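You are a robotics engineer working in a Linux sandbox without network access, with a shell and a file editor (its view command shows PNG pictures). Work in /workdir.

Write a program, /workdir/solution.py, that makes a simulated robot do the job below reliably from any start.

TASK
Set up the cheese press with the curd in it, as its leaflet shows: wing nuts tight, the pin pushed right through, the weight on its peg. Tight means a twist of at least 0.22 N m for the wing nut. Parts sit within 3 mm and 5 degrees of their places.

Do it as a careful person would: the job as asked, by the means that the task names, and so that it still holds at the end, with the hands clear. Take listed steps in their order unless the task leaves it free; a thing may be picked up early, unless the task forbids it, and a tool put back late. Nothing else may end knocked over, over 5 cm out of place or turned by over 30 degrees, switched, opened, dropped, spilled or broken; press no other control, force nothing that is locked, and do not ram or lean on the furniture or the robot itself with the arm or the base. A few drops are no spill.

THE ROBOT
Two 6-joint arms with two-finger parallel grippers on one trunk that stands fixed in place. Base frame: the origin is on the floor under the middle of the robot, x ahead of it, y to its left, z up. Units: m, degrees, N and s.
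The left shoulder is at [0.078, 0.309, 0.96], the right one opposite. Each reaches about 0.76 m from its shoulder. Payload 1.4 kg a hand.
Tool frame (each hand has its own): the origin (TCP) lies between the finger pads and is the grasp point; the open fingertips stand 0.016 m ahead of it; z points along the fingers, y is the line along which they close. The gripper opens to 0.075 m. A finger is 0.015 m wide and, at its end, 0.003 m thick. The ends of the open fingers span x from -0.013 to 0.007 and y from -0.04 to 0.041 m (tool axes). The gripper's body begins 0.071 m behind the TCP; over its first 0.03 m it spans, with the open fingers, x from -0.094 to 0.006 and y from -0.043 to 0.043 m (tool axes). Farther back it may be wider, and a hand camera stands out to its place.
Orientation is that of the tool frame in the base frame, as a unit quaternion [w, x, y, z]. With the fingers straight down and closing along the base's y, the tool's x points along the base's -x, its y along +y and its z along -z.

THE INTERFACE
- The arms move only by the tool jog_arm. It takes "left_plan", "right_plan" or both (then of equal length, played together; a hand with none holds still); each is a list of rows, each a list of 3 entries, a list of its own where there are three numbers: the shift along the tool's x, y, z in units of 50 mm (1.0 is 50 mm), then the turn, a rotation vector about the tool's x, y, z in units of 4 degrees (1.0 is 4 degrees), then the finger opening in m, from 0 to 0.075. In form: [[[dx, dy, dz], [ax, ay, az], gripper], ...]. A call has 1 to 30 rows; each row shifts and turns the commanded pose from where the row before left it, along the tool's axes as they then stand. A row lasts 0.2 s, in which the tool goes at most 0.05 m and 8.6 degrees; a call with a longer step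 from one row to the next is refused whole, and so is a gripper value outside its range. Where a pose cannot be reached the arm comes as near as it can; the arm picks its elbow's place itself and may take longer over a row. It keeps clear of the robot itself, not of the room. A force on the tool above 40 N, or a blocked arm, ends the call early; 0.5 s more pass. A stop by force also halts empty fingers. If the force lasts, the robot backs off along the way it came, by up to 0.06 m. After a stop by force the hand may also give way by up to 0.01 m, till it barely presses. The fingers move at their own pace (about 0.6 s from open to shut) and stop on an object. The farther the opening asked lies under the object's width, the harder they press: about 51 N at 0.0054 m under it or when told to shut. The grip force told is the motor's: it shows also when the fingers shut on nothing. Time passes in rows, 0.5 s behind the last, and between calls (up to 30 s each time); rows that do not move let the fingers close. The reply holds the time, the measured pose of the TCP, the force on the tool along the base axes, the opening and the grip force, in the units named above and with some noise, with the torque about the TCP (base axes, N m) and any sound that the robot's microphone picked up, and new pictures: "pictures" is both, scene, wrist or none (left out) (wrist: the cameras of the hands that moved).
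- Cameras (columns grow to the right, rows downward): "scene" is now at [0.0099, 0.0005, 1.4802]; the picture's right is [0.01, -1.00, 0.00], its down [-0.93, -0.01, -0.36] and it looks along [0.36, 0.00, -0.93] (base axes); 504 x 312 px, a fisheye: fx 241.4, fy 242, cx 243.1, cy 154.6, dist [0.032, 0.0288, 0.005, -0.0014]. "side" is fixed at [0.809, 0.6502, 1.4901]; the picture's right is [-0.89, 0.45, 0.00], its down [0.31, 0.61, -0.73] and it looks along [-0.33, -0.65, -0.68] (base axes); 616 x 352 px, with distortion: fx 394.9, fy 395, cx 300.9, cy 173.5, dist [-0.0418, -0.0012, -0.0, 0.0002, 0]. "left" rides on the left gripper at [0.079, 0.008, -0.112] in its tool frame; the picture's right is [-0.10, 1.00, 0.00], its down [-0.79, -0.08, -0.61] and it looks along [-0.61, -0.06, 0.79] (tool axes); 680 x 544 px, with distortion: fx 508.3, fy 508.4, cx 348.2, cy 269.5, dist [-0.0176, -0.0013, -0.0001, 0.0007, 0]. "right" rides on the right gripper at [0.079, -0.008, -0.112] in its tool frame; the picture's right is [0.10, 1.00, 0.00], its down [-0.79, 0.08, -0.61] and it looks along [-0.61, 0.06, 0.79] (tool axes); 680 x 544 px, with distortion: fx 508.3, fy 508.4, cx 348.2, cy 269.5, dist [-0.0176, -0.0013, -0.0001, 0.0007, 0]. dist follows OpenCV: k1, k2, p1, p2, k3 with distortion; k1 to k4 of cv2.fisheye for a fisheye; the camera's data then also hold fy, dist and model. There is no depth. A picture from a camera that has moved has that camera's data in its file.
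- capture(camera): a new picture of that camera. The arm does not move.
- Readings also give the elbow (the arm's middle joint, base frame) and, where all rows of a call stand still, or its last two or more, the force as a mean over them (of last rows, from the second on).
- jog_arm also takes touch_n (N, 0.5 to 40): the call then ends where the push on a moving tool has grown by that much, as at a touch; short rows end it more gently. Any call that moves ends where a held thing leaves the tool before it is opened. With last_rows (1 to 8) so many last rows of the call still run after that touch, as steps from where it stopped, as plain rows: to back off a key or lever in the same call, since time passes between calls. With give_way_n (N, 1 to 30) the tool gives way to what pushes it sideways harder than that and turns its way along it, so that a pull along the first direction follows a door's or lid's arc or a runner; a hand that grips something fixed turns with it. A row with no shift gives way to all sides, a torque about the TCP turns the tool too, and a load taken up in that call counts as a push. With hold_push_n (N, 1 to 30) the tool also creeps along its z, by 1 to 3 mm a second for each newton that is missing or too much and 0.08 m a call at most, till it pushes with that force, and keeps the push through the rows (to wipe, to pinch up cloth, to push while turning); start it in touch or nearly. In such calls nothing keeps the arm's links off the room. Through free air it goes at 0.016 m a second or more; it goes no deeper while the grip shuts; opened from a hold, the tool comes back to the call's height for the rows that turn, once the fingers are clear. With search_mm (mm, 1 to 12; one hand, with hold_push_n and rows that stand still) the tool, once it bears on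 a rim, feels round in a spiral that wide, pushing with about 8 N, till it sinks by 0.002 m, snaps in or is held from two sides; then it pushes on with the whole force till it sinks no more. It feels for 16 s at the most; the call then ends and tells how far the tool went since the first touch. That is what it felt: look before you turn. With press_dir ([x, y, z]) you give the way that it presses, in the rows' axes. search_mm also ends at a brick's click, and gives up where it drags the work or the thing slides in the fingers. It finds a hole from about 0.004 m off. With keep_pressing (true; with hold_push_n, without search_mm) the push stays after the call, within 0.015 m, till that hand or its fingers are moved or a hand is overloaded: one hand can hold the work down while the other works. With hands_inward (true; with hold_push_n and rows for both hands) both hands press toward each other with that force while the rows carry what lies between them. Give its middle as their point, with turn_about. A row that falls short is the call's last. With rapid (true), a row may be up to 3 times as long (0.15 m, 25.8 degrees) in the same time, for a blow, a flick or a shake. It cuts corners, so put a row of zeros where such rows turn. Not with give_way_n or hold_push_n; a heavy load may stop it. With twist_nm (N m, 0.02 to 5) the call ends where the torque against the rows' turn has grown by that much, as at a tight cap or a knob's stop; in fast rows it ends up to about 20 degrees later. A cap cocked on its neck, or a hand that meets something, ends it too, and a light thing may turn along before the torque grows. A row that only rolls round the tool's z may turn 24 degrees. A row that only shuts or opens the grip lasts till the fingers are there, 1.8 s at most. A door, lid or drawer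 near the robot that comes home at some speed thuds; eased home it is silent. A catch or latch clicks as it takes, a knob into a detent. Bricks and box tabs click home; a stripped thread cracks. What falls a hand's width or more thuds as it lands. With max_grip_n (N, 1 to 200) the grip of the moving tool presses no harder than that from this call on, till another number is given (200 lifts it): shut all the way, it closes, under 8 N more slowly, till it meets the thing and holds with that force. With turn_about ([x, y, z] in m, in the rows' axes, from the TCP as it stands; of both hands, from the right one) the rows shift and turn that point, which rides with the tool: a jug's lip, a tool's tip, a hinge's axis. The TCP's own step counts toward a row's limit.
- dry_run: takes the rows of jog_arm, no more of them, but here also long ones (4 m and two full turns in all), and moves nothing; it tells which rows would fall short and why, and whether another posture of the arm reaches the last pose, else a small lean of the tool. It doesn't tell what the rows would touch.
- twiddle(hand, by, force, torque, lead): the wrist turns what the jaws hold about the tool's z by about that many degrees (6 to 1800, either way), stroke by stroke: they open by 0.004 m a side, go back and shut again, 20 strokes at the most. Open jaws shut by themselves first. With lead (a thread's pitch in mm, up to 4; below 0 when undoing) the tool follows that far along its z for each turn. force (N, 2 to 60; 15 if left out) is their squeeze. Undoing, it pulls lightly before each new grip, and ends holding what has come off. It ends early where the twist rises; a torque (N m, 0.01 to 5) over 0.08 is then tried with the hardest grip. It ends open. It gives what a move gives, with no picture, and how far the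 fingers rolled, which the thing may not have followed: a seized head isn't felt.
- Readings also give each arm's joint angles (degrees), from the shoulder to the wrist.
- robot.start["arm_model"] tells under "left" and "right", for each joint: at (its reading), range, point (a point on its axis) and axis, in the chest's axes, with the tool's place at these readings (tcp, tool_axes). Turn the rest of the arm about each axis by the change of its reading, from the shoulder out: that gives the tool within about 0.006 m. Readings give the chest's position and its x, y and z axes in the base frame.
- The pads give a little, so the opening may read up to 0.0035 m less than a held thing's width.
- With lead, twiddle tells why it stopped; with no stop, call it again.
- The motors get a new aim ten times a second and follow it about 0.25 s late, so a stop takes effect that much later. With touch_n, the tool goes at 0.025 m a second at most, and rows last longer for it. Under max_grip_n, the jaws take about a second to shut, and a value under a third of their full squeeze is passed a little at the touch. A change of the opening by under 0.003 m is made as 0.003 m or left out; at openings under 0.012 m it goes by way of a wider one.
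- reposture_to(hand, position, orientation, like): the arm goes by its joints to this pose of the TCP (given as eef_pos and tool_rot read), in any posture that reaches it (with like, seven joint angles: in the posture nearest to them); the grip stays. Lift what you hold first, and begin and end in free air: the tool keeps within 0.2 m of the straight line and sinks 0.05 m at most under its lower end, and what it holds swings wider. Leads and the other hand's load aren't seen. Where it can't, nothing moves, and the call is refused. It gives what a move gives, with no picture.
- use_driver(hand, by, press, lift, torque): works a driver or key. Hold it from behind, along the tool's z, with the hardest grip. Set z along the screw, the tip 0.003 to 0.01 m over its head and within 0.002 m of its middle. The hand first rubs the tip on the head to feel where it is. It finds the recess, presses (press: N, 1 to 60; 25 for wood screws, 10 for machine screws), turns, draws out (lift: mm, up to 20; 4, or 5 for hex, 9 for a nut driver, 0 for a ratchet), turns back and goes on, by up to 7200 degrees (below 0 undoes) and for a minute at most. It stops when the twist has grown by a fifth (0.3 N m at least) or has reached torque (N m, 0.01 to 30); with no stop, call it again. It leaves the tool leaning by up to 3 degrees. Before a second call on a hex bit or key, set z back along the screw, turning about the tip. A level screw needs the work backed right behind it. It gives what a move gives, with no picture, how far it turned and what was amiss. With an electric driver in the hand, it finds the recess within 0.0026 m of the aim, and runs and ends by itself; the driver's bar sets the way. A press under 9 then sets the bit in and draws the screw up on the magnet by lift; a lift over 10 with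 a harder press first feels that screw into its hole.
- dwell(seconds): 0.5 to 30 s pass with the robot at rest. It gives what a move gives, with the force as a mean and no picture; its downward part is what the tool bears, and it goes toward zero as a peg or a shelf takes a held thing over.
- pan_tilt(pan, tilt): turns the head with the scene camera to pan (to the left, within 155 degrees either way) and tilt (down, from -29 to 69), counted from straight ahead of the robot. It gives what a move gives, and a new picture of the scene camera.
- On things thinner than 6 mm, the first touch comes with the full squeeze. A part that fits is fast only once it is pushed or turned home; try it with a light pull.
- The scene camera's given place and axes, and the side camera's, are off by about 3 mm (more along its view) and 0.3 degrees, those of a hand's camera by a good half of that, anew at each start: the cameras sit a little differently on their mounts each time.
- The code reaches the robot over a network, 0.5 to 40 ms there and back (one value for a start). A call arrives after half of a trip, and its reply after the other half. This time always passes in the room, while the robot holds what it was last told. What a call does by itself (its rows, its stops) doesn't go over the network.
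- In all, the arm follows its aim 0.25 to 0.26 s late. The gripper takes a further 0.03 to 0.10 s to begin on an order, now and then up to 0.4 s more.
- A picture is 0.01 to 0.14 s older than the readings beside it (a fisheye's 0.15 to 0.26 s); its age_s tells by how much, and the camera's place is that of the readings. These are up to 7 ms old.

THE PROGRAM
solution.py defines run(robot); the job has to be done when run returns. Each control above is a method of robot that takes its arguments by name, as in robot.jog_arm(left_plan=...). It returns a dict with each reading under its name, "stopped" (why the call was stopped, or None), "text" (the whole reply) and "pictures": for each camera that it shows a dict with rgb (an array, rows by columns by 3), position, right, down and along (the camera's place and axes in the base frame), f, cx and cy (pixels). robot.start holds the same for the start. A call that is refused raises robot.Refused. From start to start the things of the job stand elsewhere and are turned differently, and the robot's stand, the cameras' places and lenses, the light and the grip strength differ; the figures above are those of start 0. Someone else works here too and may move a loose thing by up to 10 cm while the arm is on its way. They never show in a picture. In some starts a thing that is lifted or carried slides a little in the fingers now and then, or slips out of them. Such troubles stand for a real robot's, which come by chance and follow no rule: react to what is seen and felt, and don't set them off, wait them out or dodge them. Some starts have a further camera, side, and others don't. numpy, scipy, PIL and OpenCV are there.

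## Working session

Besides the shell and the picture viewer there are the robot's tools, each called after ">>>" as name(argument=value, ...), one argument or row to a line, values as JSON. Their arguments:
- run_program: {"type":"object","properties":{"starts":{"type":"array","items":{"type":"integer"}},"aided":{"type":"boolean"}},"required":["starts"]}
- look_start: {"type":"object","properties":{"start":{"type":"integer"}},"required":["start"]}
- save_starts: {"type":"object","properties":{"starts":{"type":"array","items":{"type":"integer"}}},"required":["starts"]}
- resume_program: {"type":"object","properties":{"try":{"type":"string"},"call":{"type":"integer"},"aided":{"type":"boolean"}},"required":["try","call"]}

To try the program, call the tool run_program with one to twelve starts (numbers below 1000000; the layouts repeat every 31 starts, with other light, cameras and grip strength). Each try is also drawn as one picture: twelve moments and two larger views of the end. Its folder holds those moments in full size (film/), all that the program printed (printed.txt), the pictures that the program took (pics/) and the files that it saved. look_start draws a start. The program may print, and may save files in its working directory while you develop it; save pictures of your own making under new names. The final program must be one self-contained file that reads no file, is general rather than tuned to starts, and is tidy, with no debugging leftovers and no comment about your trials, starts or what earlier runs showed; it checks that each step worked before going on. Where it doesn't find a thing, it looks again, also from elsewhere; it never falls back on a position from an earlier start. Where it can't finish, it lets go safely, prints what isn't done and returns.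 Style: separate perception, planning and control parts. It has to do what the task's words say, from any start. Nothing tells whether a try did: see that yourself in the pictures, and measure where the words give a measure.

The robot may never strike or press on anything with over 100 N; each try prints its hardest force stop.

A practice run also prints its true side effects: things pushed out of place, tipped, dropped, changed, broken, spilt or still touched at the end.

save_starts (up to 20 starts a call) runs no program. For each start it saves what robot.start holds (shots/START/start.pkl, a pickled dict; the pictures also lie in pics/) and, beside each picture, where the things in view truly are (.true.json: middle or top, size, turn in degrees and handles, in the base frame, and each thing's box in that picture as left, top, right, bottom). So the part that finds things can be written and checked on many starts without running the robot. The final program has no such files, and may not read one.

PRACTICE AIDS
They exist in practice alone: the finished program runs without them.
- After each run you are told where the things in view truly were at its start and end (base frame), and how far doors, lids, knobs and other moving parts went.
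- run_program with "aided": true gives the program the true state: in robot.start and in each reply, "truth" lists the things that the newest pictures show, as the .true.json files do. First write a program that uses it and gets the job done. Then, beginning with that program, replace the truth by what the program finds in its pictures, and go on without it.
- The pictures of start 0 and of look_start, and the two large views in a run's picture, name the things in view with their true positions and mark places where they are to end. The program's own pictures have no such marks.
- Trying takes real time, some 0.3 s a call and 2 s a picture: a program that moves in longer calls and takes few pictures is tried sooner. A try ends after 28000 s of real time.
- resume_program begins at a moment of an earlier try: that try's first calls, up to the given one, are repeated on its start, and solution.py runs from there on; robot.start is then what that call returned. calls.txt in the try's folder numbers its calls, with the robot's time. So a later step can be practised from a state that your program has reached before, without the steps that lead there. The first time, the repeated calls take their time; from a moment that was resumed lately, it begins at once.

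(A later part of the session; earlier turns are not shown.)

```bash
cd /workdir && sed -n 266,284p src/52_moves.py; cat src/50_space.py; grep -n "def adjust" -A48 src/22_view.py
```

```text
    def pose(self, lift):
        return self.host.pose() @ shift(self.seat.way * lift) @ self.home

    def tool(self, lift):
        return self.pose(lift) @ inverse(self.thing.local())

    def offsets(self, postures):
        """How far each focus is from its place: along the way, and to the side."""
        pose = inverse(self.host.pose()) @ self.thing.pose(postures)
        offsets = carry(pose, self.seat.foci) - carry(self.home, self.seat.foci)
        lifts = offsets @ self.seat.way
        return lifts, offsets - np.outer(lifts, self.seat.way)

    def errors(self, postures):
        """The part's lift, how far it is off to the side, and its tilt."""
        lifts, aside = self.offsets(postures)
        tilt = angle_between(self.thing.pose(postures)[:3, 2], self.pose(0)[:3, 2])
        return lifts.mean(), norm(aside / self.seat.slack).max(), tilt


# ======================================================================================
# Planning
# ======================================================================================

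GRAZE = -0.005


class Space:
    """The room as one arm has to keep clear of it.

    The table and the things that are seen from close by may be come nearer to: gaps to them count
    threefold. What topples easily gets more room. The other arm may be given further postures that it is going to take.
    """

    FAR = 0.04
    TRAVEL = np.array([0.5, 0.5, 0.4, 0.25, 0.2, 0.13])

    def __init__(self, scene, hand, postures, without=(), close=(), later=()):
        self.scene, self.limb, self.nearer = scene, postures[hand].limb, 3 if close else 1
        self.chain, self.postures = self.limb.chain, postures
        other = postures[other_than(hand)]
        self.other = other.limb.chain, np.array([other.joints(), *later])
        self.bodies = [(t.shape, t.pose(postures), 0.7 if t.topples() else self.nearer if t in close or t.kind in FLAT else 1)
                       for t in scene.things if t.parent != hand and t not in without]

    def distance(self, points):
        """How far the points are from everything, up to FAR."""
        flat = points.reshape(-1, 3)
        gaps = np.minimum(self.scene.room_distance(flat, self.nearer), self.FAR)
        low, high = flat.min(axis=0) - self.FAR, flat.max(axis=0) + self.FAR
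        for shape, pose, factor in self.bodies:
            corners, far = carry(pose, shape.corners), self.FAR / factor
            first, last = corners.min(axis=0), corners.max(axis=0)
            if np.all(first < high) and np.all(last > low):
                near = np.flatnonzero(np.all((flat > first - far) & (flat < last + far), axis=1))
                gaps[near] = np.minimum(gaps[near], factor * shape.distance(carry(inverse(pose), flat[near])))
        return gaps.reshape(points.shape[:-1])

    def arm_room(self, joints):
        """Room round the forearm and wrist; the other arm is given a wide berth."""
        centres, radii = self.chain.balls(joints)
        apart = self.chain.apart(joints, *self.other).min(axis=1) - 0.03
        gaps, low = self.scene.room_distance(centres), centres[..., 2] < TABLE_TOP + 0.32
        for shape, pose, _ in self.bodies:
            near = low & (norm(centres - carry(pose, shape.middle)) < shape.reach + 0.1)
            if near.any():
                gaps[near] = np.minimum(gaps[near], shape.distance(carry(inverse(pose), centres[near])) - 0.012)
        return np.minimum(apart, np.min(gaps - radii, axis=-1))

    def rod_room(self, tools):
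        """Room between the palm and the rods, which are thin enough to pass between its probes."""
        rods = grid(RODS, [0], np.linspace(DECK, ROD_TOP - 4, 12)) * MM
        return np.min([factor * (PALM.distance(carry(inverse(tools) @ pose, rods)).min(axis=-1) - 0.004)
                       for shape, pose, factor in self.bodies if shape is SHAPES["base"]] + [np.ones(len(tools))], 0)

    def room(self, joints, probes):
        """The least gap at each posture; probes are points of the hand and its load in the tool frame."""
        gaps = [np.zeros(0)]
        for batch in np.array_split(joints, 1 + len(joints) * len(probes) // 60000) if len(joints) else ():
            tools = self.chain.tool(batch)
            gaps.append(np.min([self.distance(carry(tools, probes)).min(axis=-1), self.rod_room(tools),
                                self.arm_room(batch)], axis=0))
        return np.concatenate(gaps)

    def retreats(self, joints):
        """Postures with the hand drawn back, higher up and nearer to the shoulder."""
        tool = self.chain.tool(joints)
        inward = unit((self.chain.foot - tool[:3, 3]) * [1, 1, 0])
        tools = [shift(Z * up + inward * back) @ turn(np.cross(Z, inward) * swing * DEG, tool[:3, 3]) @ tool
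                 for up, back, swing in ((0.05, 0, 0), (0.1, 0.03, 0), (0.1, 0, 20), (0.17, 0.06, 15), (0.24, 0.08, 30))]
        tools += [shift(Z * up) @ tool @ shift(-Z * back) for up, back in ((0, 0.05), (0, 0.09), (0.05, 0.08))]
        found = np.vstack([self.chain.solve(np.array(tools)), np.r_[joints[0], np.array([15, 75, 55, 90]) * DEG, joints[5]]])
        return found[self.chain.spare(found) > 2 * DEG]

    def detours(self, joints, probes):
        """Free postures scattered round one."""
        found = joints + self.scene.rng.normal(0, np.linspace(0.02, 0.14, 150)[:, None], (150, 6)) / self.TRAVEL
        found = found[self.chain.spare(found) > 2 * DEG]
        return at_most(found[self.room(found, probes) > 0.015], 14)[0]

    def route(self, first, last, probes, margins=(0.018, 0.007), detours=()):
        """Postures to pass on the shortest free way between two, or None."""
        stops = np.array([first, last, *self.retreats(first), *self.retreats(last), *detours])
        ends, spare = self.chain.tool(stops[:2])[:, :3, 3], self.room(stops[:2], probes) - 2 * MM
        travel = np.abs(stops[:, None] - stops) @ self.TRAVEL

        @functools.cache
        def free(leg, margin):
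            path = np.linspace(*stops[list(leg)], int(travel[leg] / 0.015) + 2)
            away = norm(self.chain.tool(path)[:, None, :3, 3] - ends)
            return np.all(self.room(path, probes) > np.minimum(margin, np.min(spare + 11 * margin * away, axis=1)))

        for margin in margins:
            lengths = travel + 0.03
            while (before := dijkstra(lengths, indices=0, return_predecessors=True)[1])[1] >= 0:
                way = [1]
                while way[0]:
                    way.insert(0, before[way[0]])
                blocked = next((leg for leg in zip(way, way[1:]) if not free(leg, margin)), None)
                if not blocked:
                    return list(stops[way[1:]])
                lengths[blocked] = np.inf
        return None


def hand_probes(gap, load=None):
    """Points on the hand, and on the thing that it holds, in the tool frame."""
    (palm, _), *fingers = hand_bodies(np.eye(4), gap)
    points = [thinned(palm.sparse, 0.022)] + [carry(pose, shape.sparse) for shape, pose in fingers]
    points += [carry(pose, shape.edges[shape.edges[:, 0, 2] > -0.015, 0]) for shape, pose in fingers]
    return np.vstack(points + ([carry(load.local(), load.shape.sparse)] if load else []))


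def effort(first, last):
    return np.abs(last - first) @ [1, 1, 1, 0.7, 0.7, 0.5]


def aimed_postures(limb, targets, distances, rng, wide=0.15):
    """Reachable postures whose hand camera looks at the targets from these distances."""
    count, chain = len(targets), limb.chain
    bearing = np.arctan2(*(targets - chain.foot)[:, 1::-1].T)
    yaw, pitch, lean = rng.uniform([-110, -30, -35], [110, 45, 35], (count, 3)).T * DEG
    axes = tool_axes(bearing + yaw, pitch, lean)
    mount = limb.camera.local()
    rays = unit(rng.uniform([-wide, -0.42, 1], [wide, -0.1, 1], (count, 3)))
    offsets = mount[:3, 3] + distances[:, None] * spin(mount, rays)
    joints = chain.solve(pose_of(axes, targets - (axes @ offsets[..., None])[..., 0]))
    radius = norm((chain.tool(np.nan_to_num(joints))[:, :3, 3] - chain.foot)[:, :2])
    return joints[(chain.spare(joints) > 7 * DEG) & (radius > 0.25) & (np.abs(joints[:, 0]) < 75 * DEG)]


def sight(limb, lens, joints, points):
    """How well the open hand's camera shows each point from each posture, 0 to 1, and from where."""
    tools = limb.chain.tool(joints)
    cameras = tools @ limb.camera.local()
    local = carry(inverse(cameras), points)
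    pixels = lens.project(local)
    mask = lens.covered([(shape, inverse(limb.camera.local()) @ pose)
                         for shape, pose in hand_bodies(np.eye(4), WIDE_OPEN)], 12)
    shown = lens.shows(pixels, 25) & (sample(mask, pixels, cv2.INTER_NEAREST) == 0)
    return shown * np.minimum(1, (0.33 / norm(local)) ** 2), unit(cameras[:, None, :3, 3] - points)


def survey_postures(space, lens, cells, start, count, rng):
    """Postures whose pictures together show the cells, from more than one side."""
    targets = cells[rng.integers(len(cells), size=4000)]
    joints = aimed_postures(space.limb, targets, rng.uniform(0.3, 0.48, len(targets)), rng)[:500]
    joints = joints[space.room(joints, hand_probes(WIDE_OPEN)) > 0.025]
    quality, ways = sight(space.limb, lens, joints, cells)
    quality = quality * np.clip(1.5 * ways[..., 2], 0, 1)
    chosen, want = [], np.ones(quality.shape)
    for _ in range(count):
        best = np.argmax(np.sum(quality * want, axis=1))
        alike = np.exp(-(angle_between(ways, ways[best]) / (20 * DEG)) ** 2)
        want *= 1 - np.sqrt(quality[best]) * (0.6 + 0.35 * alike)
        chosen.append(joints[best])
    ordered = [start]
    while chosen:
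        ordered.append(chosen.pop(int(np.argmin(effort(ordered[-1], np.array(chosen))))))
    return ordered[1:]


def viewpoints(space, lens, points, screens, eyes, rng, distances=(0.22, 0.33)):
    """Postures that show the points past the screens, the best first; they look across the eyes' way."""
    middle, count = points.mean(axis=0), 4000
    joints = aimed_postures(space.limb, np.tile(middle, (count, 1)), rng.uniform(*distances, count), rng, 0.45)
    cameras = space.chain.tool(joints) @ space.limb.camera.local()
    joints = joints[(space.arm_room(joints) > 0.03) & ((cameras[:, 0, 3] > 0.18) | (cameras[:, 2, 3] > 1))][:500]
    if not len(joints):
        return joints
    quality, ways = sight(space.limb, lens, joints, points)
    places = (space.chain.tool(joints) @ space.limb.camera.local())[:, :3, 3]
    merit = np.clip(4 * ways[:, 0, 2], 0, 1) / norm(places - middle) ** 0.7
    for eye in eyes:
        merit *= np.minimum(np.sin(angle_between(places - middle, eye - middle)), 0.93) + 0.05
    best = np.argsort(-merit * quality.mean(axis=1))[:300]
    best = best[space.room(joints[best], hand_probes(WIDE_OPEN)) > 0.03][:50]
    shown = [np.mean(quality[i] * in_sight(points, places[i], screens, 2 * MM)) for i in best]
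    return joints[best[np.argsort(-merit[best] * np.square(shown))]]
240:def adjust(views, seen, free, things=(), reaches=(8, 4, 3)):
241-    """Changes the free errors till the edges of the seen things lie on those in the views."""
242-    errors = Errors(free)
243-    stiffness = errors.spreads() ** -2
244-    for reach in reaches:
245-        matches, values, step = matches_of(views, seen, things, reach), errors.values(), np.zeros(len(stiffness))
246-        twists = [match.twists(errors) for match in matches]
247-        for width in np.geomspace(reach / 2, max(0.8, reach / 5), 6):
248-            normal, drive = np.diag(stiffness), -stiffness * values
249-            for match, twist in zip(matches, twists):
250-                target, sure = match.pull(match.rows @ (twist @ step), width)
251-                weights = match.weights * sure * min(1, 80 / match.weights.sum()) / max(1, width / 2) ** 2
252-                weighted = match.weighted(weights) if width < 1.3 else match.rows.T * weights
253-                normal += twist.T @ (weighted @ match.rows) @ twist
254-                drive += twist.T @ (weighted @ target)
255-            step = np.linalg.solve(normal, drive)
256-        errors.set(values + step)
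257-
258-
259-def leaps(matches, errors, rng, least):
260-    """Up to two values of the errors that bring the edges onto others farther off, with at least this support."""
261-    if not matches:
262-        return []
263-    rows = [(match.rows @ match.twists(errors) * errors.spreads()).astype(np.float32) for match in matches]
264-    steps = rng.normal(size=(80, len(errors.values()))) * rng.uniform(0.17, 0.75, (80, 1))
265-    for width in np.geomspace(rng.uniform(6, 20), 1.5, 7).tolist():
266-        normal, drive = np.eye(steps.shape[1]), 0
267-        for match, own in zip(matches, rows):
268-            target, sure = match.pull(steps @ own.T, width)
269-            weighted = own.T * (match.weights * sure / max(1, width / 2) ** 2).astype(np.float32)[:, None]
270-            normal, drive = normal + weighted @ own, drive + weighted @ target[..., None].astype(np.float32)
271-        steps = np.linalg.solve(normal, drive)[..., 0]
272-    fits = sum(match.supported(steps @ own.T) for match, own in zip(matches, rows)) / (extent(matches) + 8)
273-    steps = steps[np.argsort(0.04 * norm(steps) - fits)[:np.sum(fits > least)]]
274-    return errors.values() + np.vstack([steps[:1], steps[norm(steps - steps[:1]) > 0.3][:1]]) * errors.spreads()
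```

```bash
cd /workdir && cat dev/harness.py dev/x_run.py; cat ck lg; cat tmp/two.sh; ls runs/052_start91 | head -40
```

```text
# ---------------- dev harness ----------------
import pickle, sys, types, os, time, glob, io
np.set_printoptions(suppress=True, precision=1, linewidth=200)
_G = globals(); _PIN = dict(PINCHES, N=NUT_PINCHES, L=LEVELLING_PINCHES)
class _P(pickle.Pickler):
    def persistent_id(self, o):
        if isinstance(o, type) and _G.get(o.__name__) is o and o.__module__ == __name__: return ('g', o.__name__)
        if o is pose_of: return ('g', 'pose_of')
        if isinstance(o, Shape) and o in SHAPES.values(): return ('s', next(k for k, v in SHAPES.items() if v is o))
        if isinstance(o, Pinch): return ('p', *next((k, v.index(o)) for k, v in _PIN.items() if o in v))
        if o is _S.get('robot'): return ('r',)
        if isinstance(o, Sheet): return ('n',)
class _U(pickle.Unpickler):
    def persistent_load(self, p):
        return _G[p[1]] if p[0] == 'g' else SHAPES[p[1]] if p[0] == 's' else _PIN[p[1]][p[2]] if p[0] == 'p' else _S.get('robot') if p[0] == 'r' else None
_S = {'n': 0, 'robot': object()}
def _vget(v):
    return dict(lens=v.lens, camera=v.camera, postures=v.postures, png=cv2.imencode('.png', v.rgb, [cv2.IMWRITE_PNG_COMPRESSION, 1])[1])
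def _vset(v, d):
    l = d['lens']; rgb = cv2.imdecode(d['png'], 1)
    View.__init__(v, dict(rgb=rgb, f=1, cx=0, cy=0), d['camera'], {}); v.lens, v.postures = l, d['postures']
View.__getstate__, View.__setstate__ = _vget, _vset
Table.__getstate__ = lambda t: {k: v for k, v in t.__dict__.items() if k not in ('sheet', 'blue')}
def dump(o, path):
    with open(path, 'wb') as f: _P(f).dump(o)
def undump(path):
    with open(path, 'rb') as f: return _U(f).load()
def now(): return _S['job'].rig.reading['t']
_print = print
def say(*a):
    with open('log.txt', 'a') as f: _print(f'{now():.0f}', *a, file=f)
    if a and a[0] == 'END': _print(*a, flush=True)
def print(*a, **k): say('!!', *a) if 'job' in _S and not k else _print(*a, **k)
def checkpoint(label, **extra):
    job = _S['job']; job.rig.note(job.rig.robot.dwell(seconds=0.5)); job.rig.reading = {k: v for k, v in job.rig.reading.items() if k != 'pictures'}
    dump((job, label, extra), f'ck_{now():.1f}_{label}.pkl'); say('== CK', label, 'call', job.rig.calls, 'cpu %.0f' % time.process_time())
class Tap:
    def __init__(s, robot): s._r = robot; s.start = robot.start; s.Refused = robot.Refused
    def __getattr__(s, name):
        def call(**k):
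            r = getattr(s._r, name)(**k); rig = _S['job'].rig; rig.calls = getattr(rig, 'calls', 0) + 1
            notes = [l for l in r.get('text', '').split('\n') if (l.split(':')[0] not in r or isinstance(r[l.split(':')[0]], str)) and l.strip() and 'stops so far' not in l]
            if notes and name != 'capture': say('  NOTE', name, ' | '.join(notes)[:400].replace('; the commanded pose is now the measured one', ''), *[r[h + '_wrist_torque'] for h in HANDS if 'twist_nm' in k and h + '_plan' in k])
            return r
        return call
def begin(robot):
    robot = _S['robot'] = Tap(robot); t = robot.start['t']
    if t < 0.01:
        _S['job'] = Job(robot); return _S['job'], None, {}
    start = os.getcwd().split('_start')[-1].split('_')[0]
    found = sorted((abs(float(os.path.basename(p).split('_')[1]) - t) > 0.2, -os.path.getmtime(p), p) for p in glob.glob(f'/workdir/runs/*_start{start}*/ck_*.pkl'))
    for bad, _, path in found:
        job, label, extra = undump(path)
        off = max(norm(np.array(job.rig.reading[h + '_eef_pos']) - robot.start[h + '_eef_pos']) for h in HANDS)
        if off < 0.002 or bad: break
    print('resume', path, t, 'off %.1f mm' % (off / MM)); assert not bad
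    fresh = seats()
    for a, b in zip(fresh, job.seats): a.thing, a.tried = b.thing, getattr(b, 'tried', False)
    for a in job.rig.arms.values():
        if not hasattr(a, 'friction'): a.friction, a.play = Friction(), np.zeros(6)
    for x in job.scene.things: x.shape = x.shape if x.parent in HANDS and x.kind == 'curd' else SHAPES[x.kind]
    job.scene.__dict__.setdefault("failed_takes", []); job.seats = fresh; _S['job'] = job
    job.rig.calls = min((abs(float(c[1]) - t), int(c[0])) for c in map(str.split, open(os.path.dirname(path) + '/calls.txt')) if c[3] == 'dwell')[1]
    return job, label, extra
_follow = Scene.follow
def _logged(self, views, free, seen=None, reaches=(8, 4, 3)):
    if 'job' not in _S: return _follow(self, views, free, seen, reaches)
    before = [t.middle(views[-1].postures) for t in free]
    _follow(self, views, free, seen, reaches)
    if free and _S.get('log', True) and not (seen and len(free) > 1 and reaches != (3, 3)):
        _S['n'] += 1; t = free[-1]; dump((self, views, free, seen, reaches), f'v{_S["n"]:03d}.pkl')
        _S['last'] = f'v{_S["n"]} {t.kind} fit ' + '/'.join('%.2f' % self.fit(t, [v]) for v in views)
        if not seen or len(free) == 1: say(' ', _S['last'], 'moved', (t.middle(views[-1].postures) - before[-1]) / MM)
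Scene.follow = _logged
_catch = Scene.catch
def _caught(self, thing, views, seen=None):
    if 'job' not in _S: return _catch(self, thing, views, seen)
    before = thing.middle(views[-1].postures); log, _S['log'] = _S.get('log', True), False
    r = _catch(self, thing, views, seen); _S['log'] = log
    if (len(views) > 1 or seen and thing.kind == 'base') and r > 0.5 and norm(thing.middle(views[-1].postures) - before) < 0.0015: return r
    _S['n'] += 1; dump((self, views, [thing], seen, ()), f'v{_S["n"]:03d}.pkl')
    say(f'  v{_S["n"]} catch {thing.kind} {r:.2f} moved', (thing.middle(views[-1].postures) - before) / MM); return r
Scene.catch = _caught
def trace(cls, name, show):
    f = getattr(cls, name)
    def g(self, *a, **k):
        r = f(self, *a, **k); s = show(self, r, *a, **k)
        if s: say(s)
        return r
    setattr(cls, name, g)
def _tools(h): return ' '.join(f'{k[0]}{(a.joints() / DEG).round().astype(int)}' for k, a in h.arms.items())
trace(Hands, 'measure', lambda s, r, *a, **k: f'  {_S["last"]} lift {r[0]/MM:.1f}/{s.docking.seat.depth/MM:.0f} aside {s.docking.offsets(s.rig.postures())[1].ravel()/MM} tilt {r[2]/DEG:.1f} inhand {s.docking.thing.error.value[:3]/MM}{s.docking.thing.error.value[3:]/DEG} base {s.scene.all("base")[0].error.value[[0, 1, 5]] / [MM, MM, DEG]}')
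trace(Scene, 'confirm', lambda s, r, t, v: f'confirm {t.kind} {r} fit {s.fit(t, v):.2f} local {t.local()[:3, 3] / MM}')
trace(Levelling, 'best', lambda s, r, q: f'level {r.hand} pinch {LEVELLING_PINCHES.index(r.pinch)} cost {r.cost:.1f} with gap {s.table(q[None]).min():.1f}')
trace(Turning, 'take', lambda s, r, nut: f'turn {r[0].hand} pinch {NUT_PINCHES.index(r[0].pinch)} cost {r[0].cost * r[1] - 8:.1f} tilt {angle_between(r[0].take[:3, 2], -Z)/DEG:.0f} angle {r[1]/DEG:.0f}')
trace(Rig, 'settle', lambda s, r, arm, tool: f'    settle {(arm.tool() - tool)[:3, 3]/MM}')
trace(Rig, 'grip', lambda s, r, a, o, f=None: f'  grip {a.hand} gap {a.gap/MM:.1f} force {s.reading[a.hand + "_gripper_force"]}' if o == 0 else '')
trace(Mover, 'plan', lambda s, r, g: f'plan {s.kind} {r[0].hand} pinch {PINCHES[s.kind].index(r[0].pinch)} cost {r[0].cost:.1f} tilt {angle_between((s.thing.pose() @ r[0].take)[:3, 2], -Z)/DEG:.0f}' + ('' if r[1].exact else ' -> stage'))
trace(Hands, 'inspect', lambda s, r, t, rad: f'inspect {t.kind} {r} at {t.middle()/MM} yaw {np.arctan2(t.pose()[1,0], t.pose()[0,0])/DEG:.1f} tilt {angle_between(t.pose()[:3,2], Z)/DEG:.1f}')
trace(Drag, 'grasp', lambda s, r, p, rod, way, after: r.hand and f'drag {r.hand} rod {rod/MM:.0f} way {way/MM} cost {r.cost:.1f} z {r.pinch.point[2]/MM:.0f} from {s.base.pose()[:2,3]/MM} {np.arctan2(s.base.pose()[1,0], s.base.pose()[0,0])/DEG:.1f} to {after[:2,3]/MM} {np.arctan2(after[1,0], after[0,0])/DEG:.1f}')
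trace(Hands, 'reach_for', lambda s, r, arm, t, take: f'  reach {r} miss {(inverse(t.pose() @ take.take) @ arm.tool())[:3, 3] / MM}')
trace(Rig, 'stroke', lambda s, r, arm, st, tool, short=0: f'    stroke {short/MM:.0f} miss {(carry(arm.tool(), st.focus) - carry(st.before(tool, short), st.focus))/MM}')
trace(Hands, 'screw', lambda s, r, nut, take, a: f'screw {r} angle {a/DEG:.0f} gap {nut.local()[2,3]/MM - BRIDGE_TOP:.2f}')
trace(Rig, 'wind', lambda s, r, arm, *a: f'    wind {r} read {s.reading[arm.hand + "_wrist_torque"][2]} q6 {arm.joints()[5] / DEG:.1f}')
trace(Rig, 'scrub', lambda s, r, *a: '    scrub')
trace(Scene, 'review', lambda s, r, v: 'review ' + ', '.join(f'{t.kind} {(t.middle()/MM).round().astype(int)} {s.fit(t, v):.2f}' for t in s.loose() if t.kind != 'board'))
trace(Hands, 'watch', lambda s, r, *a, **k: '' if r else '  NO VIEWPOINT')
import traceback as _tb
def _where(self): return self.args[0] + ' <' + '>'.join(f.name for f in _tb.extract_tb(self.__traceback__)[2:] if f.name != 'g') + '>'
Trouble.__str__ = _where
trace(Scene, 'discover', lambda s, r, t, g, v: f'discover {t.kind} {r} views {len(v)} fit {s.fit(t, v):.2f} tint {s.tint(t, v):.2f} local {t.local()[:3, 3] / MM}')
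_anchor = Rig.anchor
def _anchored(self, arm):
    before, lag = arm.tool(), arm.friction.droop() + arm.aim - arm.posture.read; _anchor(self, arm)
    say(f'    anchor {arm.hand} moved', (arm.tool() - before)[:3, 3] / MM, 'lag', lag[:3] / DEG, (arm.friction.droop() + arm.aim - arm.posture.read)[:3] / DEG)
Rig.anchor = _anchored
trace(Job, 'take_round', lambda s, r, part, p: f'round {part.kind} {r.hand} width {r.pinch.width / MM:.1f} cost {r.cost:.1f} tilt {angle_between((part.pose() @ r.take)[:3, 2], -Z)/DEG:.0f}')
trace(Rig, 'glide', lambda s, r, arm, *a: 0.03 < arm.opening < arm.gap - 0.001 and f'    closing {arm.opening / MM:.1f} gap {arm.gap / MM:.1f} force {s.reading[arm.hand + "_gripper_force"]}')
trace(Hands, 'examine', lambda s, r, seat: r and seat.kind == 'weight' and f'weight aside {carry(inverse(seat.thing.parent.parent.pose()), seat.thing.middle()) / MM}')
UNTIL = 99
def run(robot):
    job, label, extra = begin(robot); steps = job.steps()[:UNTIL]; Job.TRIES = 3
    while job.done < len(steps) and job.attempt(*steps[job.done]):
        job.done += 1; checkpoint(f'{job.done}{steps[job.done - 1][0].split()[-1]}')
    say('END', job.done, 'of', len(steps), 'mishaps', job.mishaps)
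#!/usr/bin/env python3
import sys, glob, os
for d in sorted(glob.glob(f'/workdir/runs/{sys.argv[1]}*')):
    calls = [l.split() for l in open(d + '/calls.txt')]
    out = []
    for p in sorted(glob.glob(d + '/ck_*.pkl'), key=lambda p: float(os.path.basename(p).split('_')[1])):
        _, t, label = os.path.basename(p)[:-4].split('_')
        out.append(f"{label}:{min((abs(float(c[1]) - float(t)), int(c[0])) for c in calls if c[3] == 'dwell')[1]}")
    print(os.path.basename(d), *out)
#!/bin/bash
# lg RUN FROM TO [grep -vE pattern]
f=$(ls -d /workdir/runs/$1*| tail -1); f=$( [ -f $f/log.txt ] && echo $f/log.txt || echo $f/printed.txt )
awk -v a=$2 -v b=$3 '$1>=a && $1<=b' $f | grep -vE "${4:-stroke|stops so far}" | tr -s ' ' | sed -E 's/\[ /[/g; s/ \]/]/g' | cut -c1-${W:-150}
#!/bin/bash
# two.sh SCRIPT [PATTERN]: run over all cached layouts on 2 CPUs
export OMP_NUM_THREADS=1 OPENBLAS_NUM_THREADS=1; cd /workdir
f() { for s in "$@"; do echo "${P//@/$s}"; done; }; P=${2:-@}
L=(${LAY:-$(ls tmp/j | grep survey | sed 's/.*start//' | sort -n)}); n=$(( (${#L[@]} + 1) / 2 ))
python $1 $(f ${L[@]:0:$n}) > tmp/o1.txt 2>&1 & python $1 $(f ${L[@]:$n}) > tmp/o2.txt 2>&1; wait; cat tmp/o1.txt tmp/o2.txt
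calls.txt
ck_321.8_3reach.pkl
ck_480.1_4dish.pkl
ck_557.8_5mould.pkl
ck_652.7_6curd.pkl
ck_731.5_7follower.pkl
ck_92.2_1parts.pkl
ck_93.3_2base.pkl
film
film.png
log.txt
pics
printed.txt
solution.py
v001.pkl
v002.pkl
v003.pkl
v004.pkl
v005.pkl
v006.pkl
v007.pkl
v008.pkl
v009.pkl
v010.pkl
v011.pkl
v012.pkl
v013.pkl
v014.pkl
v015.pkl
v016.pkl
v017.pkl
v018.pkl
v019.pkl
v020.pkl
v021.pkl
v022.pkl
v023.pkl
v024.pkl
v025.pkl
v026.pkl
```

```bash
cd /workdir && sed -n 52,238p src/22_view.py; cat dev/ed.py
```

```text
    """

    def __init__(self, shape, pose, eye):
        eye = carry(inverse(pose), eye)
        corners, tangents, first, second = shape.edges.transpose(1, 0, 2)
        facing = [np.sum(normal * (eye - corners), axis=1) > 0 for normal in (first, second)]
        rim, keep, mean = (facing[0] ^ facing[1])[:, None], facing[0] | facing[1], first + second
        out = unit(np.cross(tangents, eye - corners))
        out *= np.sign(np.sum(out * mean, axis=1))[:, None]
        core = mean / (1 + np.sum(first * second, axis=1))[:, None]
        points = corners + shape.softs[:, None] * (np.where(rim, out, unit(mean)) - core)
        trust = np.where(rim[:, 0], 1, 1 / (1 + (shape.softs / MM) ** 2))

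        centres, axes, radii = shape.stations[:, :3], shape.stations[:, 3:6], shape.stations[:, 6:]
        sideways = np.cross(axes, eye - centres)
        sine = np.minimum(np.abs(radii) / np.maximum(norm(sideways)[:, None], 1e-6), 1)
        sideways, seen = unit(sideways), sine[:, 0] < 1
        spokes = np.sign(radii) * sideways * np.sqrt(1 - sine ** 2) + np.cross(sideways, axes) * sine
        flanks = (centres + spokes * np.abs(radii))[seen]

        self.corners, self.points = (carry(pose, np.vstack([p[keep], flanks])) for p in (corners, points))
        self.tangents = spin(pose, np.vstack([tangents[keep], axes[seen]]))
        self.out = spin(pose, np.vstack([(out * rim)[keep], spokes[seen]]))
        self.trust = np.r_[trust[keep], np.ones(len(flanks))]


def in_sight(points, eye, bodies, grow):
    clear, rays = np.ones(len(points), bool), eye - points - 0.045 * unit(eye - points)
    for shape, pose in bodies:
        back = inverse(pose)
        clear &= ~shape.crossed(carry(back, points), spin(back, rays), grow)
    return clear


# Brightness, redness and yellowness of each stuff against the table's wood: mean and spread.
TINTS = {"wood": ((0, 0, 0), (0.16, 0.011, 0.06)),
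         "pale": ((0, -0.04, -0.03), (0.23, 0.015, 0.07)),
         "green": ((-0.17, -0.243, -0.25), (0.2, 0.022, 0.065)),
         "red": ((-0.25, 0.112, 0.01), (0.27, 0.038, 0.12)),
         "brass": ((-0.2, -0.12, 0.22), (0.31, 0.047, 0.17)),
         "grey": ((0.22, -0.109, -0.3), (0.24, 0.018, 0.07)),
         "dark": ((-0.62, -0.096, -0.26), (0.13, 0.017, 0.055))}
STUFFS = [*TINTS, "glare"]
UNKNOWN = len(STUFFS)


def tints(rgb):
    return np.log(rgb.astype(np.float32) + 60) @ np.float32([[0.3, 1, 0], [0.6, -1.25, 1], [0.1, 0.25, -1]])


def wood_tint(views):
    """The table's tint in one camera: it is the reddest of the large surfaces."""
    points, found = grid(spaced(0.33, 0.62, 0.01), spaced(-0.5, 0.5, 0.01), [TABLE_TOP]), []
    for view in views:
        pixels = view.project(points)
        found.append(tints(sample(cv2.blur(view.rgb, (3, 3)), pixels)[view.lens.shows(pixels)
                                                                      & view.unhidden(points, [])]))
    found = np.vstack(found)
    low, high = np.percentile(found[:, 1], [72, 95])
    tint = np.median(found[(found[:, 1] >= low) & (found[:, 1] <= high)], axis=0)
    for _ in range(3):
        tint = np.median(found[np.all(np.abs(found - tint) < [0.5, 0.018, 0.15], axis=1)], axis=0)
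    return tint


class View:
    """A picture, the camera that took it and the arms as they stood."""

    FAINT = 0.018

    def __init__(self, picture, camera, postures):
        self.lens, self.camera, self.postures = Lens(picture), camera, dict(postures)
        self.rgb = np.asarray(picture["rgb"])
        tone = cv2.GaussianBlur(np.log(self.rgb.astype(np.float32) + 25), (0, 0), 0.6)
        tone = tone @ np.float32([[0.4, 1.0, 0.35], [0.45, -1.0, 0.35], [0.15, 0, -0.7]])
        dx, dy = (cv2.Scharr(tone, cv2.CV_32F, *order) / 32 for order in ((1, 0), (0, 1)))
        xx, xy, yy = np.sum(dx * dx, axis=2), np.sum(dx * dy, axis=2), np.sum(dy * dy, axis=2)
        self.slopes = np.dstack([xx + yy, xx - yy, 2 * xy]).astype(np.float16)

    def labels(self, wood):
        """Each pixel's stuff; unknown on the hands and on the picture's border."""
        tint = (tints(cv2.GaussianBlur(self.rgb, (0, 0), 0.8)) - wood).astype(np.float32)
        best, labels = np.full(tint.shape[:2], np.inf), np.zeros(tint.shape[:2], np.uint8)
        for label, (mean, spread) in enumerate(np.float32(list(TINTS.values()))):
            cost = (6 + np.square(tint - mean) @ spread ** -2) * np.prod(spread) ** 0.22
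            labels[cost < best], best = label, np.minimum(cost, best)
        labels[(self.rgb[..., 0] > 250) & (labels != STUFFS.index("red"))] = STUFFS.index("glare")
        labels[(self.rgb[..., 1] > 236) | (self.rgb[..., 2] > 200)] = STUFFS.index("grey")
        labels[self.covered([body for posture in self.postures.values() for body in posture.bodies()], 5)] = UNKNOWN
        labels[[0, -1]] = labels[:, [0, -1]] = UNKNOWN
        return labels

    def covered(self, bodies, grow):
        back = inverse(self.pose())
        return self.lens.covered([(shape, back @ pose) for shape, pose in bodies], grow) > 0

    def pose(self):
        return self.camera.pose(self.postures)

    def project(self, points):
        return self.lens.project(carry(inverse(self.pose()), points))

    def unhidden(self, points, things, held_by=None):
        """Which points neither a thing nor a hand covers."""
        eye = self.pose()[:3, 3]
        clear = in_sight(points, eye, [(t.shape, t.pose(self.postures)) for t in things], -0.4 * MM)
        for hand, posture in self.postures.items():
            clear &= in_sight(points, eye, posture.bodies(), (0.3 if hand == held_by else 2) * MM)
        return clear

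    def edges_of(self, thing, things):
        """The thing's visible edge points with their pixels, normals in the picture, weights and ways out."""
        line = Outline(thing.shape, thing.pose(self.postures), self.pose()[:3, 3])
        pixels = self.project(line.points)
        keep = self.lens.shows(pixels)
        keep[keep] = self.unhidden(line.corners[keep], {thing, *things}, thing.parent)
        along = self.project(line.points[keep] + line.tangents[keep] * thing.shape.step) - pixels[keep]
        weights = line.trust[keep] * np.minimum(1, norm(along) / 6)
        return line.points[keep], pixels[keep], unit(along[:, ::-1] * [1, -1]), weights, line.out[keep]

    def edges_near(self, pixels, normals, reach):
        """Offsets and clearness of the few best edges across each normal."""
        steps = np.arange(-reach - 1, reach + 2)
        lines = pixels[:, None] + steps[:, None] * normals[:, None]
        low, high = np.maximum(lines.min(axis=(0, 1)) - 3, 0).astype(int), (lines.max(axis=(0, 1)) + 4).astype(int)
        slopes = sample(self.slopes[low[1]:high[1], low[0]:high[0]].astype(np.float32), lines - low, cv2.INTER_CUBIC)
        doubled = np.c_[normals[:, 0] ** 2 - normals[:, 1] ** 2, 2 * normals[:, 0] * normals[:, 1]]
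        across = np.sum(slopes[..., 1:] * doubled[:, None], axis=2)
        power = np.sqrt(np.maximum(slopes[..., 0] + across, 0) / 2)
        before, here, after = power[:, :-2], power[:, 1:-1], power[:, 2:]
        aligned = np.clip(2.5 * across / (np.abs(slopes[..., 0]) + 1e-9) - 1.2, 0, 1)[:, 1:-1]
        clear = here ** 2 / (here ** 2 + self.FAINT ** 2) * aligned * ((here > before) & (here >= after))
        offsets = steps[1:-1] + np.clip((after - before) / (2 * (2 * here - before - after) + 1e-9), -0.5, 0.5)
        best = np.argsort(-clear, axis=1)[:, :max(4, reach // 5)]
        return np.take_along_axis(offsets, best, 1), np.take_along_axis(clear, best, 1)


class Match:
    """The edges of one thing in one view, with the picture's edges near them."""

    def __init__(self, view, thing, things, reach):
        self.view, self.thing = view, thing
        self.points, pixels, normals, self.weights, out = view.edges_of(thing, things)
        if self.weights.sum() < 6:
            return
        self.offsets, self.clear = view.edges_near(pixels, normals, reach)
        moved = view.project(self.points + 0.1 * MM * np.eye(3)[:, None]) - pixels
        slope = np.sum(moved * normals, axis=2).T / (0.1 * MM)
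        self.rows, self.swell = np.hstack([slope, np.cross(self.points, slope)]), np.sum(slope * out, axis=1)

    def twists(self, errors):
        """The twists that the errors give the thing against the camera."""
        twists = np.zeros((6, 6 * len(errors.slots)))
        for sign, frame in ((1, self.thing), (-1, self.view.camera)):
            for error, lever in frame.levers(self.view.postures):
                if error in errors.slots:
                    twists[:, errors.slots[error]] += sign * lever
        return twists

    def pull(self, moved, width):
        """Where each edge point is drawn to, and how surely."""
        near = self.clear * np.exp(-0.5 * ((self.offsets - moved[..., None]) / width) ** 2)
        total = near.sum(axis=-1)
        return np.sum(near * self.offsets, axis=-1) / (total + 1e-9), total / (total + 0.15)

    def weighted(self, weights):
        """The rows times their weights, less what a slightly thicker or thinner outline would explain."""
        share = weights * self.swell
        return self.rows.T * weights - np.outer(self.rows.T @ share, share) / (share @ self.swell + (0.25 * MM) ** -2)

    def supported(self, moved):
        return np.max(self.clear * np.exp(-0.5 * ((self.offsets - moved[..., None]) / 1.3) ** 2), axis=-1) @ self.weights


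def extent(matches):
    return sum(match.weights.sum() for match in matches)


def support(matches):
    """The share of the edges that the pictures bear out."""
    return sum(match.supported(np.zeros(1)) for match in matches) / (extent(matches) + 8)


def matches_of(views, seen, things, reach):
    matches = [Match(view, thing, things, reach) for view in views for thing in seen]
    return [match for match in matches if match.weights.sum() >= 6]

def sub(path, old, new, count=1):
    path = '/workdir/' + (path if '/' in path else 'src/' + path)
    import glob
    path, = glob.glob(path + '*') if not path.endswith('.py') else [path]
    s = open(path).read()
    assert old in s, (path, old)
    open(path, 'w').write(s.replace(old, new, count))
def cut(path, first, last, new):
    """replace from the start of `first` up to (not including) `last`"""
    import glob
    path = '/workdir/' + (path if '/' in path else 'src/' + path)
    path, = glob.glob(path + '*') if not path.endswith('.py') else [path]
    s = open(path).read(); i = s.index(first); j = s.index(last, i) if last else len(s)
    open(path, 'w').write(s[:i] + new + s[j:])
```

```bash
cd /workdir && cat dev/dry.py; ./ck 052_start91; ./ck 052_start63;  ./ck 052_start90; W=170 ./lg 052_start91 731 900 | head -40
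```

```text
"""dry run without perception: dry.py [-v] START|ckpath ...  (runs /workdir/solution.py's run on the kinematic fake)"""
import sys, os, runpy, pickle, traceback; sys.path[:0] = ['/workdir/dev', '/workdir/tmp']
import numpy as np, fake
def dry(arg, verbose):
    G = {'__name__': 'sol'}; exec(compile(open(os.environ.get('SOL', '/workdir/solution.py')).read(), 'solution.py', 'exec'), G); S = G['_S']
    s = int(arg.split('_start')[1].split('/')[0]) if '/' in arg else int(arg)
    robot = fake.Fake(s % 31); DEG = G['DEG']
    class V:
        def __init__(v, cam, post): v.camera, v.postures = cam, post
        def pose(v): return v.camera.pose(v.postures)
    G['Rig'].look = lambda r, h: V(r.arms[h].limb.camera, r.postures())
    G['Scene'].follow = lambda *a, **k: None; G['matches_of'] = lambda *a: []; G['Scene'].review = lambda *a: None; G['Scene'].catch = G['Scene'].fit = lambda *a: 1; G['Scene'].locate = lambda *a: True; S['last'] = ''
    G['Rig'].scrub = lambda *a: None; G['BURDEN'].update(dict.fromkeys(G['BURDEN'], 0)); ex = G['Arm'].exerting; G['Arm'].exerting = lambda a, q, f, *r: np.linalg.solve(a.chain.screws(q), np.r_[f * 0.001, 0, 0, 0]) * (np.linalg.norm(f) < 4)
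    G['checkpoint'] = lambda label, **k: G['say']('== CK', label) if verbose else None
    if not verbose:
        G['say'] = lambda *a: print(*[str(x)[:170] for x in a]) if any(w in str(a) for w in os.environ.get('SHOW', '!!,NO VIEW,stage,level').split(',')) else None
    lifts = [24, 12, 0]; disc = G['Scene'].discover; G['Scene'].tint = lambda *a: 1
    G['Scene'].discover = lambda sc, t, g, v: disc(sc, t, g[[int(lifts.pop(0) / 1.5) * 4]], v) if t.kind == 'pin' and lifts else t.kind in ('nut', 'pin', 'weight') and disc(sc, t, G['shift']([0, 0.004 * (t.kind == 'weight' and swings.pop()), 0]) @ g, v); swings = [0] * 9 + [1]
    reach = G['Hands'].reach_for
    def reach_for(h, arm, t, take): robot.width = take.pinch.width - 0.001; return reach(h, arm, t, take)
    G['Hands'].reach_for = reach_for
    def begin(_):
        S['robot'] = robot
        if '/' in arg:
            job, label, extra = G['undump'](arg); fresh = G['seats']()
            for a, b in zip(fresh, job.seats): a.thing, a.tried = b.thing, getattr(b, 'tried', False)
            job.seats = fresh; job.scene.__dict__.setdefault("failed_takes", [])
            for h, a in job.rig.arms.items():
                if not hasattr(a, 'friction'): a.friction, a.play = G['Friction'](), np.zeros(6)
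                robot.T[h], robot.q[h] = a.command_pose.copy(), a.posture.read.copy()
            robot.r.update(job.rig.reading)
        else:
            import sv
            _, sc, _ = sv.found(s); job, label, extra = G['Job'](robot), 'survey', {}; job.done = 1
            job.scene.table.__dict__.update(near=sc.table.near, left=sc.table.left, right=sc.table.right, leaflets=sc.table.leaflets)
            S['job'] = job; job.scene.unseen_height = 0.16; job.hands.park(); job.scene.unseen_height = 0
            job.scene.things = [G['Thing'](t.kind, t.pose(), G['FREE']) for t in sc.things]
        S['job'] = job
        return job, label, extra
    rec = G['Job'].recover
    def recover(job):
        if job.mishaps == 1: G['dump']((job, 'fail', {}), f'/workdir/tmp/j/base_start{s}/fail.pkl')
        rec(job)
    G['Job'].recover = recover
    G['begin'] = begin; t0 = os.times()[0]
    try: G['run'](robot)
    except Exception: print(traceback.format_exc()[-600:]); sys.exit()
    print(f'--- {s}: t {robot.r["t"]:.0f} cpu {os.times()[0]-t0:.0f} done {sum(bool(x.thing) for x in S["job"].seats)}', flush=True)
if __name__ == '__main__':
    os.chdir('/workdir/tmp')
    for a in sys.argv[1:]:
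        if a != '-v': dry(a, '-v' in sys.argv)
052_start91 1parts:41 2base:42 3reach:150 4dish:241 5mould:296 6curd:351 7follower:392
052_start63 1parts:40 2base:41 3reach:111 4dish:191 5mould:237 6curd:279 7follower:317 8pillar:372 9pillar:673 10bridge:786 11nut:1187 12nut:1598 13plunger:1655 14lever:1694 15pin:1903 16weight:1961 17clear:1963
052_start90 1parts:40 2base:41 3reach:108 4dish:170 5mould:213 6curd:263 7follower:298 8pillar:461 9pillar:512 10bridge:557 11nut:943 12nut:1341 13plunger:1390 14lever:1493 15pin:1612 16weight:1695 17clear:1697
732 == CK 7follower call 392 cpu 195
742 anchor left moved [1.3 -0.6 3.7] lag [0. 1.5 -0.6] [0. 1.5 0.1]
742 inspect pillar True at [692.1 104.8 796.] yaw 0.0 tilt 0.0
742 plan pillar right pinch 2 cost 9.0 tilt 75
753 v95 catch pillar 0.83 moved [3.1 -3.3 -1.8]
755 v96 catch pillar 0.83 moved [-2.2 2.7 -0.2]
758 v97 catch pillar 0.82 moved [0. 0.2 -0.]
760 v98 catch pillar 0.82 moved [0.2 -0.3 0.1]
763 v99 catch pillar 0.79 moved [-0.6 -0. -0.2]
763 reach True miss [-2. -0.6 0.8]
764 grip right gap 25.0 force 23.9
767 v100 catch pillar 0.81 moved [-0.7 0.3 -0.4]
769 v101 catch pillar 0.78 moved [1.1 0.3 0.1]
774 v102 pillar fit 0.71/0.64 lift 139.0/127 aside [-5.7 7.9 0.] tilt 0.8 inhand [-0.6 -0. 0.9][0. -1.7 0.] base [-0.4 3. 1.8]
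777 v103 catch base 0.66 moved [1.3 -7.1 0.2]
777 v104 pillar fit 0.72/0.61 lift 130.8/127 aside [8.5 -1.1 0.] tilt 2.1 inhand [-0.5 -0.1 0.9][-0. -1.7 0.2] base [6.1 -5.3 0.2]
781 v105 pillar fit 0.70/0.62 lift 135.2/127 aside [-12.4 5.1 0.] tilt 2.2 inhand [-0.6 -0. 0.9][0. -2. 0.] base [-0.9 3.7 2.]
784 v106 catch base 0.71 moved [-0.7 -21.4 0.6]
784 v107 catch pillar 0.85 moved [-3.1 -2. -0.2]
784 v108 pillar fit 0.72/0.59 lift 131.2/127 aside [17. -4. 0.] tilt 2.1 inhand [-0.5 -0. 1.][0. -1.8 0.1] base [1.8 -1.9 2.3]
788 v109 catch base 0.59 moved [-15.4 -33.6 1.5]
788 v110 pillar fit 0.71/0.54 lift 130.1/127 aside [2.6 -9.1 0.] tilt 2.8 inhand [-0.4 -0.1 0.7][0. -2.3 0.] base [-2.7 -4.2 2.7]
793 v111 catch base 0.57 moved [-1. 7.2 -0.1]
793 v112 pillar fit 0.66/0.56 lift 136.8/127 aside [-2.6 2.1 0.] tilt 2.0 inhand [-0.3 -0.1 0.6][0. -2.2 0.1] base [-1.9 2.1 0.9]
800 scrub
800 v113 pillar fit 0.70/0.60 lift 106.0/127 aside [10.4 4.9 0.] tilt 3.8 inhand [-0.7 -0.2 1.][0. -2.4 0.4] base [-0. 0.4 0.2]
806 v114 catch base 0.53 moved [2.4 0.1 -0.]
806 v115 pillar fit 0.65/0.58 lift 137.0/127 aside [-3.5 1.8 0.] tilt 3.1 inhand [-0.2 -0.2 0.4][0. -2.8 0.2] base [-2.2 0.4 1.6]
810 v116 catch base 0.59 moved [-2.2 1.4 -0.]
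810 v117 pillar fit 0.69/0.57 lift 135.4/127 aside [0.7 -3.6 0.] tilt 1.3 inhand [-0.4 -0.1 0.7][0. -2.4 -0.] base [-0.5 -1.2 0.9]
815 v118 catch base 0.42 moved [5.2 3.5 -0.1]
815 !! While fitting the pillar: the base is not where it should be <insert>enter>measure>.
822 v119 catch pillar 0.75 moved [-0.8 -1.4 1.1]
840 v120 catch base 0.64 moved [3.2 3.2 -0.1]
840 inspect base True at [521.6 -98.6 817.4] yaw 135.5 tilt 0.0
852 v121 pillar fit 0.79 moved [1.1 0. -0.6]
872 inspect pillar True at [419.6 -205.6 752.7] yaw 123.6 tilt 90.0
872 plan pillar right pinch 0 cost 3.9 tilt 30
881 v122 catch pillar 0.74 moved [-0.2 0.9 0.]
883 v123 catch pillar 0.77 moved [-0.4 0.3 0.1]
```

```bash
cd /workdir && cat > tmp/e.py <<'EOF'
import sys; sys.path.insert(0, 'dev')
from ed import *
sub('20', '''    """Small unknown corrections, and how large they are expected to be."""

    def __init__(self, spread):
        self.spread, self.value = np.array(spread, float), np.zeros(len(spread))
''', '''    """Six small unknown corrections, and how far they are expected to lie from a centre."""

    def __init__(self, spread):
        self.spread, self.value, self.centre = np.array(spread, float), np.zeros(6), np.zeros(6)
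''')
sub('20', '''    def spreads(self):''', '''    def centres(self):
        return np.concatenate([error.centre for error in self.slots])

    def spreads(self):''')
sub('22', "-stiffness * values\n", "stiffness * (errors.centres() - values)\n")
sub('70', '''            self.posture.error.value = last.error.value * np.exp(-effort(last.read, read) / 1.5)
            self.friction.wander(effort(last.read, read))
''', '''            error, moved = self.posture.error, effort(last.read, read)
            error.centre = last.error.centre * np.exp(-(moved / 0.8) ** 2)
            error.value = error.centre + (last.error.value - last.error.centre) * np.exp(-moved / 1.5)
            self.friction.wander(moved)
''')
sub('26', '''    def catch(self, thing''', '''    def triangulate(self, thing, earlier, views):
        """Fits a held part to the press with an earlier view from another side; what that adds is put down to the arm."""
        error, things = views[-1].postures[thing.parent].error, self.press() + [thing]
        earlier.postures[thing.parent].error = error
        for posture in earlier.postures.values():
            posture.error.spread *= 5
        self.follow([earlier, *views], things, things, (6, 4, 3))
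        error.centre, error.spread = error.value, error.spread / 5

    def shows_press(self, view):
        return extent(matches_of([view], self.press(), self.things, 3)) > 30

    def catch(self, thing''')
cut('52', '    def sights(self, others):', '\n\nclass Take', '''    def sights(self, others):
        """Places just off the part and off the others, where they are about to meet; of a bare rod also its foot."""
        def skin(bodies):
            return np.vstack([carry(pose, shape.skin[:, 0] + 0.003 * shape.skin[:, 1]) for shape, pose in bodies])

        part, press = [(self.thing.shape, self.pose(self.seat.depth))], [(t.shape, t.pose()) for t in others]
        found, foci = [], carry(self.pose(self.seat.depth), self.seat.foci)
        for points, facing in ((skin(part), press), (skin(press), part)):
            gaps = np.min([shape.distance(carry(inverse(pose), points)) for shape, pose in facing], axis=0)
            found.append(points[np.argsort(gaps + 0.3 * norm(points[:, None] - foci).min(axis=1))[:80:2]])
        if self.seat.kind == "pillar":
            found.append(carry(self.pose(0.003), grid(*[np.linspace(-0.03, 0.03, 6)] * 2, [0])))
        return np.vstack(found)
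''')
sub('80', '''        self.attend(arm)

    def attend(self, arm):
        """Brings the other hand's camera to where it sees the part meet its fit."""
''', '''        self.attend(arm)
        if not self.scene.shows_press(self.rig.look(arm.hand)):
            self.cross_check(arm)

    def attend(self, arm, across=None):
        """Brings the other hand's camera to where it sees the part meet its fit, across the look of an arm's camera."""
''')
sub('80', "eyes = [arm.limb.camera.pose(postures)[:3, 3]]", "eyes = [(across or arm).limb.camera.pose(postures)[:3, 3]]")
sub('80', '''    def measure(self, reach=8):''', '''    def cross_check(self, arm):
        """Watches the part from a second side, since one camera cannot tell how far off it is."""
        watcher = self.partner(arm)
        if watcher.hand in self.docking.eyes:
            earlier = self.rig.look(watcher.hand)
            self.attend(arm, watcher)
            self.scene.triangulate(self.docking.thing, earlier, [self.rig.look(hand) for hand in self.docking.eyes])

    def measure(self, reach=8):''')
sub('80', '''        for allowed in np.linspace(1.8, 3, 8) * MM:
            self.enter(arm)''', '''        for count, allowed in enumerate(np.linspace(1.8, 3, 8) * MM):
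            if count in (2, 5):
                self.cross_check(arm)
            self.enter(arm)''')
sub('80', '''        for _ in range(8):
            self.enter(arm)''', '''        for count in range(8):
            if count in (2, 5):
                self.cross_check(arm)
            self.enter(arm)''')
open('dev/harness.py', 'a').write('''Error.centre = np.zeros(6)
_tri = Scene.triangulate
def _trid(self, thing, earlier, views):
    d = _S['job'].hands.docking; p = views[-1].postures; a = np.r_[d.offsets(p)[1][0] + d.offsets(p)[0][0] * d.seat.way]; t = p[thing.parent].pose()
    _tri(self, thing, earlier, views); m = thing.middle(p); w = next(v for v in views if v.camera is earlier.camera) if len(views) > 1 else views[0]
    say('  cross', _S['last'], f'angle {angle_between(earlier.pose()[:3, 3] - m, w.pose()[:3, 3] - m) / DEG:.0f} from', a / MM, 'to', (d.offsets(p)[1][0] + d.offsets(p)[0][0] * d.seat.way) / MM, 'tool', (p[thing.parent].pose() - t)[:3, 3] / MM)
Scene.triangulate = _trid
''')
EOF
python tmp/e.py; cat tmp/s4.py; sed -n 1,98p src/15_chain.py | grep -n "def spare" -A6
```

```text
import sys,glob,re; sys.path.insert(0,'/workdir/dev')
from hlib import *
for d in sorted(glob.glob(f'/workdir/runs/05[12]_start*')):
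    for l in open(d+'/log.txt'):
        if m:=re.match(r'\d+ +v(\d+) ',l): n=int(m[1]); ll=l
        if ' plan ' in l or ' turn ' in l: pl=l
        if m:=re.search(r'the (\w+) arm does not reach (.*)',l):
            sc,views,free,seen,_=undump(f'{d}/v{n:03d}.pkl'); p=views[-1].postures[m[1]]
            print(d[-2:],m[2],p.joints()/DEG,'|',pl.strip()[:60],'|',ll.strip()[-60:])
94:    def spare(self, joints):
95-        """The least angle left to a joint's end; the elbow stays bent."""
96-        room = np.minimum(joints - self.limits[:, 0], self.limits[:, 1] - joints).min(axis=-1)
97-        return np.nan_to_num(np.minimum(room, joints[..., 2] - 24 * DEG), nan=-np.pi)
98-
```

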